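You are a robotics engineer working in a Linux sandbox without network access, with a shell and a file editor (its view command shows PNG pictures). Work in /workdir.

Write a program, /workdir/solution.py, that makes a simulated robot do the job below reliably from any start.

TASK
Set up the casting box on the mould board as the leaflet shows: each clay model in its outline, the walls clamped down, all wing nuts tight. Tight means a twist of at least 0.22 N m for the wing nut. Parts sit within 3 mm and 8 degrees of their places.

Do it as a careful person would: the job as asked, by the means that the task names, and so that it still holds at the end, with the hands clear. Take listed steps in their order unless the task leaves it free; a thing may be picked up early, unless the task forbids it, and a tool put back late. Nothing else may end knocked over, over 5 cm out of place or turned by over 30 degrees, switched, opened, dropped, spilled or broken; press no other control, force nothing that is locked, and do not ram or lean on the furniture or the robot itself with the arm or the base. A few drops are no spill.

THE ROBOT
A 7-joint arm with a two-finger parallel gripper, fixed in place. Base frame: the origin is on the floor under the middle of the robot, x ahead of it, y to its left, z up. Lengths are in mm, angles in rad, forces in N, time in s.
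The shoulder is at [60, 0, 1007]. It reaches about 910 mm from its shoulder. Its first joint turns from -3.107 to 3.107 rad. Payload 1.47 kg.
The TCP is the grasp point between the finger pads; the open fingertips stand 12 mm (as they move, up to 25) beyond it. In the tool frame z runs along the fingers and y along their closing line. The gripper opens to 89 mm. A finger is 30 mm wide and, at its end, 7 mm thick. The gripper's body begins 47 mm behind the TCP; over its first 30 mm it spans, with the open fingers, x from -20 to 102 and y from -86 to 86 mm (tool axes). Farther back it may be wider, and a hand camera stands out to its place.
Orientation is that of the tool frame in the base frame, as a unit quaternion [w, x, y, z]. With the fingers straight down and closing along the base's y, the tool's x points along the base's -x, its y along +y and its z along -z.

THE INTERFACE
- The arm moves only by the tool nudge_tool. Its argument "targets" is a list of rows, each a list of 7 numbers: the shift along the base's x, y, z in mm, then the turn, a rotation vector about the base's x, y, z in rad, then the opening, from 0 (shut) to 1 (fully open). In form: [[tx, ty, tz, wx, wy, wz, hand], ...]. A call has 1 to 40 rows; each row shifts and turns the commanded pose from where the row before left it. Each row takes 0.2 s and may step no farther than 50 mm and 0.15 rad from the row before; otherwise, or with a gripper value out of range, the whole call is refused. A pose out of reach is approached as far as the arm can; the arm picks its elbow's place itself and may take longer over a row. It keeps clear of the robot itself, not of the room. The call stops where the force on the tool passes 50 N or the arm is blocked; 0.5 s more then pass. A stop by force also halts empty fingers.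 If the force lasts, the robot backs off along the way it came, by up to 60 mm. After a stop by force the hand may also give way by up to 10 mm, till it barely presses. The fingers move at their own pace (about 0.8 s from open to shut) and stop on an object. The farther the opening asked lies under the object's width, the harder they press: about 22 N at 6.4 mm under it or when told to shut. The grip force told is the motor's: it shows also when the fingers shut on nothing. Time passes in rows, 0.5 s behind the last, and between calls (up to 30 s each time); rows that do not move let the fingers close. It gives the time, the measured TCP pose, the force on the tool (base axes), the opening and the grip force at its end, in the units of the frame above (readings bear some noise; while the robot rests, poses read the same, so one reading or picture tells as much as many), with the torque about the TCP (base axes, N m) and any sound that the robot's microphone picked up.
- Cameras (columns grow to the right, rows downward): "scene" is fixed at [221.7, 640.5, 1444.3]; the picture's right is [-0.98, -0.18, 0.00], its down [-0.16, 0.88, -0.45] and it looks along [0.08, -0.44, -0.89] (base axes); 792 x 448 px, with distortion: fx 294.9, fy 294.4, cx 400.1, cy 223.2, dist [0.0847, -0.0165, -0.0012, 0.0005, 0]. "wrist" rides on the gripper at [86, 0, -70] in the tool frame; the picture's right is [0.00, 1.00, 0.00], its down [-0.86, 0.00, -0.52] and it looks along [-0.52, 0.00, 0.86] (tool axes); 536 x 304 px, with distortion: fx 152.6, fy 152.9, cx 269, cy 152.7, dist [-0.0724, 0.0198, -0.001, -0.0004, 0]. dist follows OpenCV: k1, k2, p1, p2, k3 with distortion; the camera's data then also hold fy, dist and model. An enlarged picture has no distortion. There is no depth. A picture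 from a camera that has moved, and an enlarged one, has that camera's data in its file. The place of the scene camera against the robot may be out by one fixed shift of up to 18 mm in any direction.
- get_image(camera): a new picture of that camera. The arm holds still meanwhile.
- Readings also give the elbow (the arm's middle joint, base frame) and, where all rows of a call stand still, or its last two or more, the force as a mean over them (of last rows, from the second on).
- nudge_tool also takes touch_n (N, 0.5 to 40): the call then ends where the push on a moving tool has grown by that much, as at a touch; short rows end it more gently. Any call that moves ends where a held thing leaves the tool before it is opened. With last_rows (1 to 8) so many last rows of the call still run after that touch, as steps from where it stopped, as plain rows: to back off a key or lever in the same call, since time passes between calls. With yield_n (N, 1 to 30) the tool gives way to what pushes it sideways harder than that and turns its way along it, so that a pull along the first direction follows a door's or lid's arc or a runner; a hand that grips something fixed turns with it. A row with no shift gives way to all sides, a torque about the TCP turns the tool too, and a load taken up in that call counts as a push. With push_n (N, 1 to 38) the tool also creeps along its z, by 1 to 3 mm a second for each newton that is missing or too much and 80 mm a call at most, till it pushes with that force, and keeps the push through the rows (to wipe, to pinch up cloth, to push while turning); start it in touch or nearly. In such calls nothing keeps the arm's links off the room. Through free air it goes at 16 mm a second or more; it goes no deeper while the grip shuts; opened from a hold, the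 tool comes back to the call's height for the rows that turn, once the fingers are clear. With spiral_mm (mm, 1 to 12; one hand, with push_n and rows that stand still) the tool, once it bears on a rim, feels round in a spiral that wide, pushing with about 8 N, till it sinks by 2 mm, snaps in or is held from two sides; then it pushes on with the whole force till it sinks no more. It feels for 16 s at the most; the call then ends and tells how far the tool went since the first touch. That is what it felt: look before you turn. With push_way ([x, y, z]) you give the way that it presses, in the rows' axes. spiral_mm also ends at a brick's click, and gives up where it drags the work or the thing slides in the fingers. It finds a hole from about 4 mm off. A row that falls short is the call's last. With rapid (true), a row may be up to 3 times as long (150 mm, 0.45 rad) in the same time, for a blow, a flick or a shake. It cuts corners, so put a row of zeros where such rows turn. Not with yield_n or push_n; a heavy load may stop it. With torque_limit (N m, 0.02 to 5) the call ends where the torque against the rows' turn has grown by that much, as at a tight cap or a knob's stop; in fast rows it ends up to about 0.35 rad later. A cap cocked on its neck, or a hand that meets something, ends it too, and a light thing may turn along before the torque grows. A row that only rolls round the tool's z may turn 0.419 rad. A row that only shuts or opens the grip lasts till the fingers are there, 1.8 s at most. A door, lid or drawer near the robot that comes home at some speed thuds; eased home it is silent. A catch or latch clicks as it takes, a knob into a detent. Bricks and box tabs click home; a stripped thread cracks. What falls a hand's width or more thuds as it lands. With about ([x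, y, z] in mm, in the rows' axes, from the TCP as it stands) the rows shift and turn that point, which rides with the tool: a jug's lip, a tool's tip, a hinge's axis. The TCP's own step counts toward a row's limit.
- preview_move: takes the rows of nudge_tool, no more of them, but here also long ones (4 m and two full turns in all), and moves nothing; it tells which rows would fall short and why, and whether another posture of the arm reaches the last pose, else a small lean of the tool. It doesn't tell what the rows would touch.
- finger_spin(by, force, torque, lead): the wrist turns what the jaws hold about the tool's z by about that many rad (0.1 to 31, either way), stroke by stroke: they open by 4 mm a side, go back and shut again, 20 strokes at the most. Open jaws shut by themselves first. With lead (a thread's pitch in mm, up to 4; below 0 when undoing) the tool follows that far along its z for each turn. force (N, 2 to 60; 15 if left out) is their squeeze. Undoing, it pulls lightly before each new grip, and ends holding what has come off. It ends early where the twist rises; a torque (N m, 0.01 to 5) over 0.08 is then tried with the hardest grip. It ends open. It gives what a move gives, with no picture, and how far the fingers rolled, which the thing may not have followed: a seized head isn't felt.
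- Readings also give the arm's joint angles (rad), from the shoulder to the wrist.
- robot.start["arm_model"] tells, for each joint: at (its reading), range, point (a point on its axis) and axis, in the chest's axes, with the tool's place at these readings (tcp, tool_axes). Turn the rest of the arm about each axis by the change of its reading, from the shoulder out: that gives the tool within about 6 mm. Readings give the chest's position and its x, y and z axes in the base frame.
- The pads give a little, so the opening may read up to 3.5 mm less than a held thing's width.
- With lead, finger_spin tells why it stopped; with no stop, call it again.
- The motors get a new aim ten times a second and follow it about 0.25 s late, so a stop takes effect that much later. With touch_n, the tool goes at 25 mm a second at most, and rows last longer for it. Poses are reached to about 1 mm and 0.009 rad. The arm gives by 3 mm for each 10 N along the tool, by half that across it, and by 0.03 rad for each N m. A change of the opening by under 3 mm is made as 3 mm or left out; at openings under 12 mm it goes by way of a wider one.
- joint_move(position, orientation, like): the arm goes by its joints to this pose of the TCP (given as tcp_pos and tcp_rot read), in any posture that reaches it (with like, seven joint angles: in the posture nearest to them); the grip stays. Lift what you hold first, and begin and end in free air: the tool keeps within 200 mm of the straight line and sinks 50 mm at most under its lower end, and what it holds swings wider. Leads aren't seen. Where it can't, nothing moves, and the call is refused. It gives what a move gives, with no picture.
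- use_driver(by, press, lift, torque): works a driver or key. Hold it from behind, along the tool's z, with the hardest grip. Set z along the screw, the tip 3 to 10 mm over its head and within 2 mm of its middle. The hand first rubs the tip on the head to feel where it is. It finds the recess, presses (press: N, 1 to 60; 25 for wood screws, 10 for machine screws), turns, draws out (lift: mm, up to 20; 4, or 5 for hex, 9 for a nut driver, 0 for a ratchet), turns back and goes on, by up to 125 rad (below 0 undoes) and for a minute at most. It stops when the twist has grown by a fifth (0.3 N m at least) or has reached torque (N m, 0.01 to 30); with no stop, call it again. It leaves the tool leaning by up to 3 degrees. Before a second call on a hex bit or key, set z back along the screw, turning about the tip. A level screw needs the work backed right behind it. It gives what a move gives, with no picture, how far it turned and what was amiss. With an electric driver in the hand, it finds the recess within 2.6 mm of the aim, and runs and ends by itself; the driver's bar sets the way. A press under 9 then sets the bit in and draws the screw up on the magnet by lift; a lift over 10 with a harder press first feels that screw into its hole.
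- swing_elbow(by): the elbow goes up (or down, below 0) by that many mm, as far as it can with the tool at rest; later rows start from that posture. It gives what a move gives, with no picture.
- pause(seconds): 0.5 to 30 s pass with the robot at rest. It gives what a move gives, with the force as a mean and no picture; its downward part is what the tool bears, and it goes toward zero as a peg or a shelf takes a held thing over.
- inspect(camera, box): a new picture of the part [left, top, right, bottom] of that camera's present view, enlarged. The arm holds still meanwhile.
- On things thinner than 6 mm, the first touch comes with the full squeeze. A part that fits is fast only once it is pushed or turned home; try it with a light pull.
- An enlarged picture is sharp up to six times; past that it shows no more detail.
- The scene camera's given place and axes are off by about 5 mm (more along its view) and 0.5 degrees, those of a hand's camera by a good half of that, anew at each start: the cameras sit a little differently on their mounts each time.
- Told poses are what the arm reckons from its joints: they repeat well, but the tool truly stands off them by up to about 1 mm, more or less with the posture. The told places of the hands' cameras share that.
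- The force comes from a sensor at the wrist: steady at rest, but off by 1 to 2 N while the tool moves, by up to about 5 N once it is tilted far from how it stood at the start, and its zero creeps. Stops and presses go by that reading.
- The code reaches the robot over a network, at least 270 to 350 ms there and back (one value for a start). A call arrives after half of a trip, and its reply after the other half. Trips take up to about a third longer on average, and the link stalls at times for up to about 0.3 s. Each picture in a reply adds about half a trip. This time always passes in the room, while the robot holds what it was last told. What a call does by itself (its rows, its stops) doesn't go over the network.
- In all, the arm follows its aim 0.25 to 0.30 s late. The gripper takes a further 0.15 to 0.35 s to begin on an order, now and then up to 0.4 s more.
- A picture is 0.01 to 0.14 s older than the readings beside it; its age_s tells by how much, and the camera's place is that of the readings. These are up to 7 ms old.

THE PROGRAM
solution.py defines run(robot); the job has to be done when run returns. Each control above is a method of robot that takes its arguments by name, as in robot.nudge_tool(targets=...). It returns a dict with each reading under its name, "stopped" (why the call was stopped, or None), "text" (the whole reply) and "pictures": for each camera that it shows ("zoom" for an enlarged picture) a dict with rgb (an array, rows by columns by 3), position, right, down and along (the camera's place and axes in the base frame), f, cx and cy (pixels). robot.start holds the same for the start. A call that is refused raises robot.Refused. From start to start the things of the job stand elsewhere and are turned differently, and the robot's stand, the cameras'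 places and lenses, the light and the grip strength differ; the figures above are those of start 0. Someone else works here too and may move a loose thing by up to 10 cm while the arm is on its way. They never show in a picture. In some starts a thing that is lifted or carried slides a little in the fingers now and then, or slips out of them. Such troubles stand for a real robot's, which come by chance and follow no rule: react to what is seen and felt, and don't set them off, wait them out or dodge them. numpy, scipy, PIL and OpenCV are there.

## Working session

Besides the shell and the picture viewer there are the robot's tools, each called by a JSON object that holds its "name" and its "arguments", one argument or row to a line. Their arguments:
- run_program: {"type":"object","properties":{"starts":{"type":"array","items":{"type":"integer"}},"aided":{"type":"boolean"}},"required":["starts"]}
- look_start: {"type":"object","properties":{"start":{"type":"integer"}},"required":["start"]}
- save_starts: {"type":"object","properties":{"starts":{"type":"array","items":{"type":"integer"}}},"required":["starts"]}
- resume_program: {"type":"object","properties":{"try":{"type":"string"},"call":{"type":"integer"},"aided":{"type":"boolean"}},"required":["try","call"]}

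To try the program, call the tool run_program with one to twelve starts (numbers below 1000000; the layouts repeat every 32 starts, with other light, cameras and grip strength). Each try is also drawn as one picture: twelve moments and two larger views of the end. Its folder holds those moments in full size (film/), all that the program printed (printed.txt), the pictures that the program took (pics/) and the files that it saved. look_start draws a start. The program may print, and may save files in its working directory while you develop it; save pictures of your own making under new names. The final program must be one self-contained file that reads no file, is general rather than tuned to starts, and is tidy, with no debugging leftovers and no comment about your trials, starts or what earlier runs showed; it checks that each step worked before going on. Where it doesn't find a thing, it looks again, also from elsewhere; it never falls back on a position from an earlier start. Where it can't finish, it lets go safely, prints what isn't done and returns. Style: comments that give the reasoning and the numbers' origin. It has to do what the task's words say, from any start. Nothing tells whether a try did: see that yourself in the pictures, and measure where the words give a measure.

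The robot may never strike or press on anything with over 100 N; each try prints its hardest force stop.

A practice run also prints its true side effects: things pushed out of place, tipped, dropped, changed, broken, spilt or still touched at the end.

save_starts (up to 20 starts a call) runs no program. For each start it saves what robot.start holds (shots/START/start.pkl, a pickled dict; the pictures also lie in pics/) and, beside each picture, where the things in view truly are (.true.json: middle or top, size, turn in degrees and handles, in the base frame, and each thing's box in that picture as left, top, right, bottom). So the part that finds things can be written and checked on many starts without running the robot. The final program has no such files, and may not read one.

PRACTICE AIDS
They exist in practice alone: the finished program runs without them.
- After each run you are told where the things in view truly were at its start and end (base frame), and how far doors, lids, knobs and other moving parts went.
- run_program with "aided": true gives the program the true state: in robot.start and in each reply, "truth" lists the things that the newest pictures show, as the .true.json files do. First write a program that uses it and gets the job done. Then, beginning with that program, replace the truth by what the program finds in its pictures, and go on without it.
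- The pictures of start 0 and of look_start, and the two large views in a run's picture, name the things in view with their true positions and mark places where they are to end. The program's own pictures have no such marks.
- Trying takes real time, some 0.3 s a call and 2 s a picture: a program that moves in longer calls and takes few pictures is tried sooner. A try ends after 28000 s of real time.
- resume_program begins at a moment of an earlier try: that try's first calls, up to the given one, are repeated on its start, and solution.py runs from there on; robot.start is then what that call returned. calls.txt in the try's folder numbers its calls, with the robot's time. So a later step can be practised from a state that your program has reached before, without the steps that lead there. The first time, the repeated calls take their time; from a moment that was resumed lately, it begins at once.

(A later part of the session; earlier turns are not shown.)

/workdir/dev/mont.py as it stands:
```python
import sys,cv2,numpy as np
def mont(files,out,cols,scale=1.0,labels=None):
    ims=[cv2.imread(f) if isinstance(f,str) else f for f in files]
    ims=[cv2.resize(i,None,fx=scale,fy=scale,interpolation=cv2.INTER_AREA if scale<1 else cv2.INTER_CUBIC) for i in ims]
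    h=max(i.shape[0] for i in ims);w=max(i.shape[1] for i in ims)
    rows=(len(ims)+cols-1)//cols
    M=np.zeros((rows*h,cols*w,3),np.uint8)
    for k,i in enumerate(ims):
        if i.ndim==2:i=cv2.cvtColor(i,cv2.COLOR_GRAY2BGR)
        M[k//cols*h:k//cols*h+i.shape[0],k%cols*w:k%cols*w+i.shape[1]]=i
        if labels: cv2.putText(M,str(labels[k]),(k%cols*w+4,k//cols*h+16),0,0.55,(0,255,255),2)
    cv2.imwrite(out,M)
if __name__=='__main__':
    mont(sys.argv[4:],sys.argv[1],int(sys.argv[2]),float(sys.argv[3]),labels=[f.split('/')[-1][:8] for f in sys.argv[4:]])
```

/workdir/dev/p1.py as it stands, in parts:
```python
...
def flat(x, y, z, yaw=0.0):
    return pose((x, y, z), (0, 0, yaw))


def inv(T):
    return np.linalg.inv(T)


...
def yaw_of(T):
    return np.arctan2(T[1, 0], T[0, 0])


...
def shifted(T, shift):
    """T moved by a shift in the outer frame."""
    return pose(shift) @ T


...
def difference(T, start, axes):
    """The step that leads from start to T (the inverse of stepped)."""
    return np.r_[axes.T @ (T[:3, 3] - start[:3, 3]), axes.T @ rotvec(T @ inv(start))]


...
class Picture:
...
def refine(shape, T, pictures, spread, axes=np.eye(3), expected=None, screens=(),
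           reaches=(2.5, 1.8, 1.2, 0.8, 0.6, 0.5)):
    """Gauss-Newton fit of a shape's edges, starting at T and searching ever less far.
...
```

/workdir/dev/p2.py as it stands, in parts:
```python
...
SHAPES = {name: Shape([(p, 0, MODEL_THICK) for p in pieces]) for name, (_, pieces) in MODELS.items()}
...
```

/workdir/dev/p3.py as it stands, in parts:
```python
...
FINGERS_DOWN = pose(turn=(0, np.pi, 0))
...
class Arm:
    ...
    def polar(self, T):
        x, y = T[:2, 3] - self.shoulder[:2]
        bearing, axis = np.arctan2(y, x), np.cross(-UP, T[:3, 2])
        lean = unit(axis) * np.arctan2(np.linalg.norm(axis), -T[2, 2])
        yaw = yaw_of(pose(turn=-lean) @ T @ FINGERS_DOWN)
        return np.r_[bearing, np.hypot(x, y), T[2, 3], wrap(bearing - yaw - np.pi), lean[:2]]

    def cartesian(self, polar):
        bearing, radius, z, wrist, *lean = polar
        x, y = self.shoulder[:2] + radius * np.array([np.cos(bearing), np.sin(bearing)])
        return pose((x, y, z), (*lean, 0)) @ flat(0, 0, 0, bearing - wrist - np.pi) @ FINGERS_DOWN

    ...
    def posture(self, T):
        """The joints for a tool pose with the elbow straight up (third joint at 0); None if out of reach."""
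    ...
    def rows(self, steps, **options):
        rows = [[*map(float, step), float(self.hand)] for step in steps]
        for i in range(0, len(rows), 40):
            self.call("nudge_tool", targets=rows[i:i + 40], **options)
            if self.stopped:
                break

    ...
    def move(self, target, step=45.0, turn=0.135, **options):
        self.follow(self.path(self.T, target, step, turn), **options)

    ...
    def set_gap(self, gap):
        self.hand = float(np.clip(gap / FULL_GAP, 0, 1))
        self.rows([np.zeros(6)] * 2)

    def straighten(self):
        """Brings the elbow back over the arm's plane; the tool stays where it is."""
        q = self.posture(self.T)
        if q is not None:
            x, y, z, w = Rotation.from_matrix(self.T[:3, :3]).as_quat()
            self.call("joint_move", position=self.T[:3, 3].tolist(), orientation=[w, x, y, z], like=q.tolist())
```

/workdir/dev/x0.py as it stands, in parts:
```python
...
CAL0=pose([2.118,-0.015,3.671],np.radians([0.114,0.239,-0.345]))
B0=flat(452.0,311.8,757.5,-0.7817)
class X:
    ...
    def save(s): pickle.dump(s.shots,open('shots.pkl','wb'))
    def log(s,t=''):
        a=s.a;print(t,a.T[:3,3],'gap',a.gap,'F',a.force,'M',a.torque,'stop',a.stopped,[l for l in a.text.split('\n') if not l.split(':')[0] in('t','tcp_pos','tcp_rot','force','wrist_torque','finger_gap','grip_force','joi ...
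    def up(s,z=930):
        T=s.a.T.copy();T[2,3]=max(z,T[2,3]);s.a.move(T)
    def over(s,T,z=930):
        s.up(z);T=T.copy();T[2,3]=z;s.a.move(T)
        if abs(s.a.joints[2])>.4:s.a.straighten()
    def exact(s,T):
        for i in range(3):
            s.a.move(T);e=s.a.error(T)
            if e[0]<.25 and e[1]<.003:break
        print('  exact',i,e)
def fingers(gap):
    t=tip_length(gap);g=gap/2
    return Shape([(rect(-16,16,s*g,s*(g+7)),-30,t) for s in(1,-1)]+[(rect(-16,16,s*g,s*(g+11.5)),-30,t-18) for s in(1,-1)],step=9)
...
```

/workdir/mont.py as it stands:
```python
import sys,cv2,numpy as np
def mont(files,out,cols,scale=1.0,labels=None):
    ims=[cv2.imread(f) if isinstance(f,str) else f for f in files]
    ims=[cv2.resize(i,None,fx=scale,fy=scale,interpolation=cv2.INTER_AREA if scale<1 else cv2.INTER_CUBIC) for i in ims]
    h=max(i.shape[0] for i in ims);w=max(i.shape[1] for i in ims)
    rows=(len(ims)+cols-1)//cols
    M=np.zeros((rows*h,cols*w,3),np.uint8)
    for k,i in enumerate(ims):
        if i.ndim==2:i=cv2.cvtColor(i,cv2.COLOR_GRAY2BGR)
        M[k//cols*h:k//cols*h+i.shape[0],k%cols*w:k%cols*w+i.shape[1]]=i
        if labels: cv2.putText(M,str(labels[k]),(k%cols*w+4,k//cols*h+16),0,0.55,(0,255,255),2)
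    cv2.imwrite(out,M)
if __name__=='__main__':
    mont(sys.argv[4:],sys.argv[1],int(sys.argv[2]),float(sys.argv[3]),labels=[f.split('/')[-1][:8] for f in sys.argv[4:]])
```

View /workdir/pics/a.png

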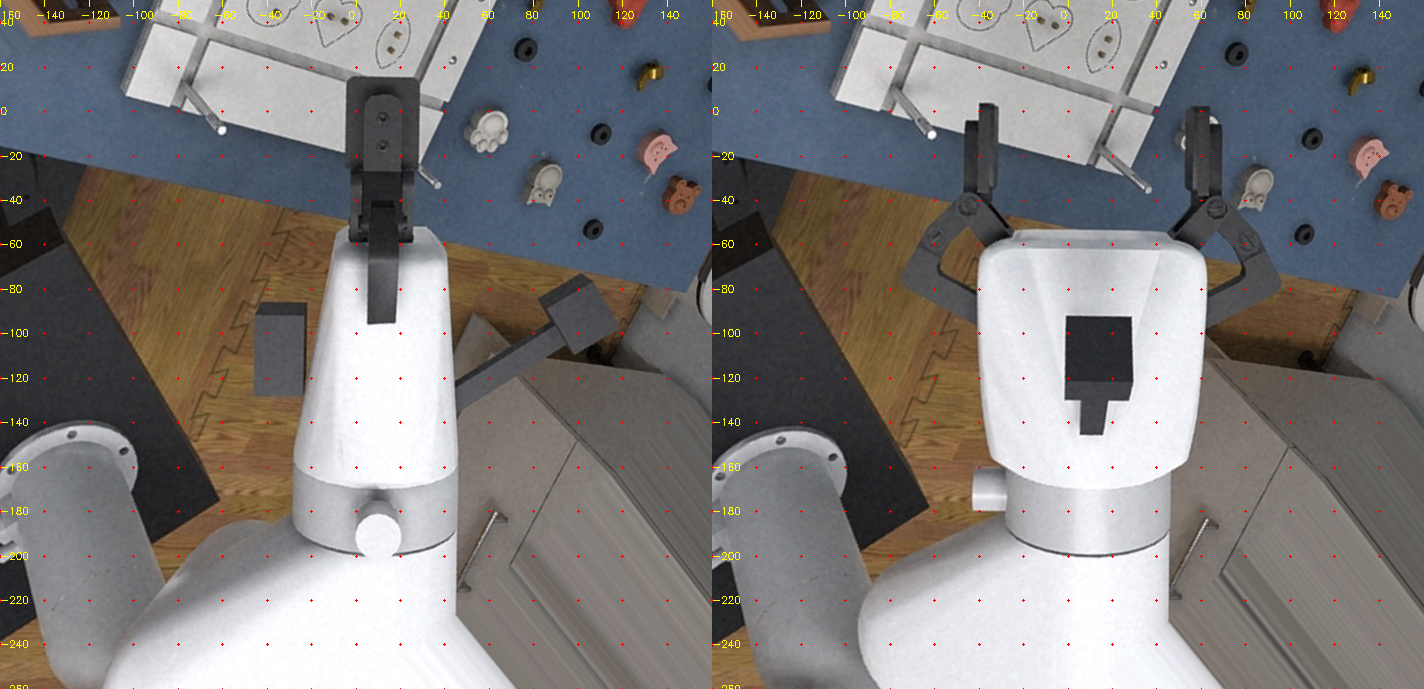

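```bash
cd /workdir; cat >> dev/x0.py <<'E'
def sink(x,goal,H,step,limit=8,n=40,quiet=False):
    a=x.a;f0=a.force[2];out=[]
    for i in range(n):
        a.rows([[0,0,-step,0,0,0]]+[[0]*6]*1);out.append('%.1f:%s'%((inv(goal)@a.T@H)[2,3],(a.force-[0,0,f0]).round(0).astype(int)))
        if a.force[2]-f0>limit:break
    print('   sink',*out)
def wide(x,tag):
    d=x.r.inspect(camera='wrist',box=[68,0,468,304])['pictures']['zoom'];x.shots.append(dict(tag=tag,pic=d,T=x.a.T,gap=x.a.gap));return Picture(d,CAL0)
E
cat > dev/e1.py <<'E'
def run(robot):
    x=X(robot);a=x.a
    T=a.cartesian([0.6,480,900,0.5,0,0]);a.move(T);a.straighten();a.move(T)
    T=a.T.copy();cum=np.zeros(6)
    for ax,amt in ((0,.4),(1,.4),(2,.4),(5,.004)):
        o=[]
        for s in [1]*6+[-1]*8+[1]*2:
            st=np.zeros(6);st[ax]=s*amt;cum+=st;a.rows([st]+[np.zeros(6)]*2);d=difference(a.T,T,np.eye(3))*[1,1,1,100,100,100];o.append('%.1f/%.1f(%.1f)'%(cum[ax]*(100 if ax==5 else 1),d[ax],np.linalg.norm(np.delete(d,ax))))
        print(ax,*o)
    Y=np.radians(-21.6)
    jobs=[('long wall',flat(233.3,549.1,745.2,Y),B0@flat(0,72,-6),52+3,15),('long wall',flat(216.6,506.4,745.2,Y),B0@flat(0,-72,-6),55,15),
      ('short wall',flat(199.7,464,745.2,Y),B0@flat(100,0,-6,np.pi/2),55,0),('short wall',flat(182.8,421.4,745.2,Y),B0@flat(-100,0,-6,np.pi/2),55,0),
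      ('bar',flat(327.3,670.8,739.5,np.radians(-41.3)),B0@flat(100,0,46,np.pi/2),27,25)]
    for name,T0,goal,h,off in jobs:
        sh=SHAPES[name]
        opts=[(flat(0,0,0,k)@flat(-off,0,h)@FINGERS_DOWN,goal@flat(0,0,0,j)) for k in(0,np.pi) for j in (0,np.pi)]
        G,goal=min(opts,key=lambda o:max(abs(a.polar(T0@o[0])[3]),abs(a.polar(o[1]@o[0])[3]))+(5 if name=='bar' and a.posture(T0@o[0]) is None else 0))
        a.set_gap(28 if 'wall' in name else 42);x.over(T0@G,930 if name!='bar' else 860)
        p=wide(x,name);f=refine(sh,T0,[p],[5,5,.4,.003,.003,.2],screens=[(fingers(a.gap),a.T)]);print(name,f.T[:3,3],np.degrees(yaw_of(f.T)),f.support,f.count);T0=f.T
        a.move(shifted(T0@G,(0,0,30)));a.move(T0@G,step=15);x.log('at');a.set_gap(0);x.log('grip');H=inv(a.T)@T0
        a.move(shifted(a.T,(0,0,30)),step=10);x.log('lifted')
        x.over(goal@inv(H),930 if name!='bar' else 900);hh={'long wall':12,'short wall':58,'bar':44}[name];a.move(shifted(goal@inv(H),(0,0,hh)));x.log('hover')
        p=wide(x,name+'h');Tt=p.told@inv(x.mount)
        f=refine(sh,Tt@H,[p],[2,1,1,.03,.05,.1],axes=Tt[:3,:3],screens=[(fingers(a.gap+2),Tt)]);print('inhand',difference(f.T,Tt@H,Tt[:3,:3])*[1,1,1,57,57,57],f.support,f.count)
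        H=inv(Tt)@f.T
        x.exact(shifted(goal@inv(H),(0,0,hh-3)))
        sink(x,goal,H,4 if hh>20 else 2)
        a.set_gap(a.gap+12);x.log('open');a.move(shifted(a.T,(0,0,100)))
        p=wide(x,name+'p');f=refine(sh,goal,[p],[3,3,3,.1,.1,.2],screens=[(fingers(a.gap),a.T)]);print('placed',difference(f.T,goal,goal[:3,:3])*[1,1,1,57,57,57],f.support,f.count)
    x.up();x.save()
E
cat > mk.sh <<'E'
cd /workdir; cat dev/p1.py dev/p2.py dev/p3.py dev/x0.py dev/e1.py > solution.py; python3 -c "import solution"
E
sed -i "s/'chest axes',\"joints/'chest axes','mean force',\"joints/" dev/x0.py; sh mk.sh
```

```text
(no output)
```

{"name": "run_program", "arguments": {
  "starts": [0]
}}

```text
start 0: the program ran to its end; ended at 357 s after 212 calls; force stops 0; side effects: none; picture: runs/009_start0/film.png
truly, at the start (base frame, mm): owl model middle [584.0, 12.0, 749.0], turned 142.0 degrees; bear model middle [745.0, -110.0, 749.0], turned -47.0 degrees; pig model middle [723.0, -30.0, 748.0], turned -159.0 degrees; paw model middle [540.0, 106.0, 748.0], turned 149.0 degrees; heart model middle [720.0, 152.0, 748.0], turned 90.0 degrees; leaf model middle [812.0, 155.0, 748.0], turned 11.0 degrees; long mould wall middle [217.0, 506.0, 772.0], turned -22.0 degrees; short mould wall middle [183.0, 421.0, 772.0], turned -22.0 degrees; clamp bar middle [394.0, 695.0, 746.0], turned -40.0 degrees; long mould wall middle [234.0, 549.0, 772.0], turned -22.0 degrees; short mould wall middle [200.0, 464.0, 772.0], turned -22.0 degrees; clamp bar middle [328.0, 671.0, 746.0], turned -42.0 degrees; thick washer middle [601.0, 162.0, 744.0], turned -74.0 degrees; thick washer middle [631.0, -85.0, 744.0], turned 66.0 degrees; thick washer middle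 [663.0, 25.0, 744.0], turned -113.0 degrees; thick washer middle [816.0, 2.0, 744.0], turned -112.0 degrees
truly, at the end (base frame, mm): owl model middle [584.0, 12.0, 749.0], turned 142.0 degrees; bear model middle [745.0, -110.0, 749.0], turned -47.0 degrees; pig model middle [723.0, -30.0, 748.0], turned -159.0 degrees; paw model middle [540.0, 106.0, 748.0], turned 149.0 degrees; heart model middle [720.0, 152.0, 748.0], turned 90.0 degrees; leaf model middle [812.0, 155.0, 748.0], turned 11.0 degrees; long mould wall middle [402.0, 261.0, 778.0], turned 135.0 degrees; short mould wall middle [382.0, 382.0, 778.0], turned -135.0 degrees; clamp bar middle [394.0, 695.0, 746.0], turned -40.0 degrees; long mould wall middle [504.0, 362.0, 778.0], turned 135.0 degrees; short mould wall middle [524.0, 241.0, 778.0], turned -135.0 degrees; clamp bar middle [524.0, 241.0, 810.0], turned 45.0 degrees; thick washer middle [601.0, 162.0, 744.0], turned -74.0 degrees; thick washer middle [631.0, -85.0, 744.0], turned 66.0 degrees; thick washer middle [663.0, 25.0, 744.0], turned -113.0 degrees; thick washer middle [816.0, 2.0, 744.0], turned -112.0 degrees
.1 463.4 830.4] gap 8.7 F [-0.2 -0.3 -1.5] M [ 0.04 -0.03 -0.01] stop None []
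hover [522.4 241.9 864.2] gap 8.7 F [ 0.1 -0.3 -1.1] M [0.05 0.   0.  ] stop None []
inhand [ 0.45 -0.   -0.73  0.12  0.21 -0.7 ] 0.7472826086956522 368
  exact 2 (np.float64(0.4748539190254947), np.float64(0.005856200531311788))
   sink 50.7:[0 0 0] 47.1:[0 0 0] 43.0:[0 0 0] 39.2:[0 0 0] 34.4:[0 0 0] 31.1:[0 0 0] 26.8:[0 0 0] 22.6:[0 0 0] 18.9:[0 0 0] 14.7:[0 0 0] 10.8:[0 0 0] 7.2:[0 0 0] 2.9:[0 0 0] -0.1:[-1 -1  3] -0.2:[-4 -3 11]
open [522.7 241.8 805.9] gap 21.3 F [-0.3 -0.1 -0.7] M [ 0.02 -0.05 -0.01] stop None []
placed [-1.46 -0.01  1.48 -0.09  1.09 -0.04] 0.6534391534391535 378
short wall [182.52 420.9  745.25] -21.21461772282278 0.6393034825870647 402
at [183.1 421.3 800.5] gap 27.9 F [-0.1 -0.4 -0.3] M [ 0.04 -0.03  0.  ] stop None []
grip [183.  421.  800.6] gap 8.7 F [ 0.1 -0.1 -0.4] M [ 0.04 -0.02  0.  ] stop None []
lifted [182.6 421.  830.5] gap 8.7 F [-0.1 -0.4 -1.2] M [ 0.05 -0.02 -0.01] stop None []
hover [381.1 381.5 865.3] gap 8.7 F [ 0.  -0.3 -1.4] M [ 0.03 -0.01 -0.01] stop None []
inhand [ 0.13  0.15 -0.76  0.48  0.26 -0.04] 0.8862433862433863 378
  exact 2 (np.float64(0.7075919835653501), np.float64(0.0023365755207025063))
   sink 50.9:[0 0 0] 46.7:[0 0 0] 42.6:[0 0 0] 38.9:[0 0 0] 34.8:[0 0 0] 30.7:[0 0 0] 26.9:[0 0 0] 22.5:[0 0 0] 19.4:[0 0 0] 14.8:[0 0 0] 11.1:[0 0 0] 7.1:[0 0 0] 3.2:[0 0 0] 0.1:[0 0 2] 0.1:[-3 -3 11]
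open [380.4 382.4 806.2] gap 21.3 F [-0.3 -0.2 -0.5] M [ 0.02 -0.06  0.  ] stop None []
placed [-0.84 -0.07 -0.29 -0.08 -0.1   0.02] 0.6931216931216931 378
bar [327.15 670.71 739.34] -41.27745903602802 0.8095238095238095 294
at [345.4 654.6 766.7] gap 42.0 F [ 0.  -0.1 -1. ] M [ 0.   -0.01 -0.01] stop None []
grip [345.4 654.6 766.8] gap 23.9 F [-0.2 -0.3 -1.1] M [ 0.02 -0.02 -0.02] stop None []
lifted [345.8 654.  796.5] gap 23.9 F [ 0.  -0.3 -2.8] M [ 0.   -0.04  0.  ] stop None []
hover [540.4 258.6 874.8] gap 23.9 F [ 0.  -0.1 -2.9] M [ 0.04 -0.04 -0.01] stop None []
inhand [ 0.2  -0.05  0.5  -0.03 -0.13  0.16] 0.8297872340425532 282
  exact 2 (np.float64(0.6607014352562021), np.float64(0.004769259894100327))
   sink 37.2:[ 0 -1  0] 33.4:[0 0 0] 29.6:[0 0 0] 24.6:[0 0 0] 21.1:[0 0 0] 17.0:[0 0 0] 13.6:[0 0 1] 9.1:[0 0 0] 5.1:[-1  0  0] 1.1:[ 0 -1  0] -0.6:[-1 -1  3] -0.5:[-6 -3 13]
open [540.4 258.7 831. ] gap 35.5 F [ 0.3 -0.7 -1. ] M [ 0.1   0.05 -0.01] stop None []
placed [ 0.24 -0.38 -1.27 -0.71 -0.4   0.23] 0.6530612244897959 294
```

```bash
cd /workdir; R=$(ls -d runs/* | tail -1); echo $R; head -c -2000 $R/printed.txt; python3 -c "
from mont import *
import glob,pickle
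S=pickle.load(open('$R/shots.pkl','rb'))
mont([S[i]['pic']['rgb'][:,:,::-1] for i in (0,1,2,6,7,8,12,13,14)],'pics/a.png',3,.9)
"
```

```text
runs/009_start0
0 0.4/0.0(0.0) 0.8/0.0(0.0) 1.2/0.8(0.1) 1.6/0.8(0.1) 2.0/0.8(0.0) 2.4/1.9(0.6) 2.0/1.9(0.6) 1.6/0.7(0.2) 1.2/0.7(0.2) 0.8/0.0(0.2) 0.4/0.0(0.2) 0.0/0.0(0.2) -0.4/-1.1(0.2) -0.8/-1.1(0.2) -0.4/-1.1(0.2) 0.0/-1.1(0.2)
1 0.4/0.0(0.1) 0.8/0.0(0.1) 1.2/0.9(0.3) 1.6/0.9(0.3) 2.0/2.0(0.6) 2.4/2.0(0.6) 2.0/2.0(0.6) 1.6/1.2(0.4) 1.2/1.2(0.3) 0.8/1.2(0.3) 0.4/0.1(0.1) 0.0/0.2(0.0) -0.4/0.2(0.0) -0.8/-0.8(0.2) -0.4/-0.8(0.1) 0.0/0.1(0.4)
2 0.4/0.2(0.4) 0.8/1.1(0.1) 1.2/1.1(0.2) 1.6/2.3(0.3) 2.0/2.2(0.4) 2.4/2.2(0.4) 2.0/2.2(0.4) 1.6/2.2(0.4) 1.2/1.0(0.3) 0.8/1.1(0.3) 0.4/1.1(0.3) 0.0/0.2(0.5) -0.4/0.3(0.5) -0.8/-0.8(0.4) -0.4/-0.7(0.2) 0.0/0.2(0.6)
5 0.4/0.0(0.6) 0.8/0.0(0.6) 1.2/0.8(1.0) 1.6/0.8(1.0) 2.0/1.6(1.0) 2.4/1.6(1.0) 2.0/1.6(1.0) 1.6/1.6(1.0) 1.2/0.8(1.0) 0.8/0.8(1.0) 0.4/-0.2(1.0) 0.0/-0.2(1.0) -0.4/-1.0(1.0) -0.8/-1.0(1.0) -0.4/-1.0(1.1) 0.0/-1.0(1.1)
long wall [233.29 549.61 745.18] -21.351109802679385 0.5428571428571428 350
at [219.5 554.6 799.9] gap 27.9 F [-0.1  0.1 -0.3] M [-0.01 -0.01  0.  ] stop None []
grip [219.4 554.6 800.1] gap 9.1 F [-0.2 -0.1 -0.6] M [ 0.02 -0.01 -0.01] stop None []
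lifted [219.5 555.1 830. ] gap 8.7 F [-0.1  0.  -1.5] M [ 0.01 -0.01  0.  ] stop None []
hover [513.4 352.7 819. ] gap 8.7 F [-0.2 -0.1 -1.3] M [ 0.01 -0.03  0.  ] stop None []
inhand [-0.1   0.91 -0.91 -1.02  0.31  0.04] 0.7612903225806451 310
  exact 2 (np.float64(0.9151821272087407), np.float64(0.007181606983065782))
   sink 6.1:[0 0 0] 5.5:[0 0 1] 5.4:[-1 -2  4] 5.4:[-3 -3  8] 5.4:[-4 -4 11]
open [513.4 353.1 810.4] gap 20.3 F [ 0.  -0.3 -0.6] M [ 0.04  0.   -0.01] stop None []
placed [-1.   -0.41  5.77 -1.36  2.68 -0.08] 0.7003257328990228 307
long wall [217.54 506.37 745.26] -21.478003027369837 0.6432748538011696 342
at [203.7 511.9 800.4] gap 28.3 F [ 0.1 -0.1 -0.8] M [0.02 0.02 0.  ] stop None []
grip [203.7 511.9 800.5] gap 8.7 F [ 0.  -0.1 -0.7] M [-0.02  0.02 -0.02] stop None []
lifted [203.9 512.1 830.2] gap 8.7 F [ 0.  -0.2 -1.4] M [ 0.03  0.01 -0.01] stop None []
hover [411.3 250.  818.7] gap 8.7 F [-0.1 -0.2 -1.1] M [ 0.01 -0.03 -0.01] stop None []
inhand [ 0.76  0.39 -0.74  0.16  0.05 -0.35] 0.7475409836065574 305
  exact 2 (np.float64(1.0465610652475645), np.float64(0.00861593636581535))
   sink 7.3:[0 0 0] 5.9:[ 0 -1  2] 5.6:[-1 -2  6] 5.4:[-3 -3 10]
open [411.8 251.3 811.4] gap 20.3 F [ 0.  -0.3 -0.3] M [ 0.04  0.   -0.01] stop None []
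placed [-1.27 -0.14  2.41 -1.    1.1   0.09] 0.7387387387387387 333
short wall [199.78 463.65 745.2 ] -21.648939706132143 0.5870646766169154 402
at [199.3 463.4 800.4] gap 28.3 F [ 0.2  0.  -0.9] M [0.01 0.03 0.  ] stop None []
grip [199.4 463.4 800.5] gap 8.7 F [ 0.3 -0.4 -0.8] M [ 0.02  0.03 -0.01] stop None []
lifted [199.1 463.4 830.4] gap 8.7 F [-0.2 -0.3 -1.5] M [ 0.04 -0.03 -0.01] stop None []
hover [522.4 241.9 864.2] gap 8.7 F [ 0.1 -0.3 -1.1] M [0.05 0.   0.  ] stop None []
inhand [ 0.45 -0.   -0.73  0.12  0.21 -0.7 ] 0.7472826086956522 368
  exact 2 (np.float64(0.4748539190254947), np.float64(0.005856200531311788))
   sink 50.7:[0 0 0] 47.1:[0 0 0] 43.0:[0 0 0] 39.2:[0 0 0] 34.4:[0 0 0] 31.1:[0 0 0] 26.8:[0 0 0] 22.6:[0 0 0] 18.9:[0 0 0] 14.7:[0 0 0] 10.8:[0 0 0] 7.2:[0 0 0] 2.9:[0 0 0] -0.1:[-1 -1  3] -
```

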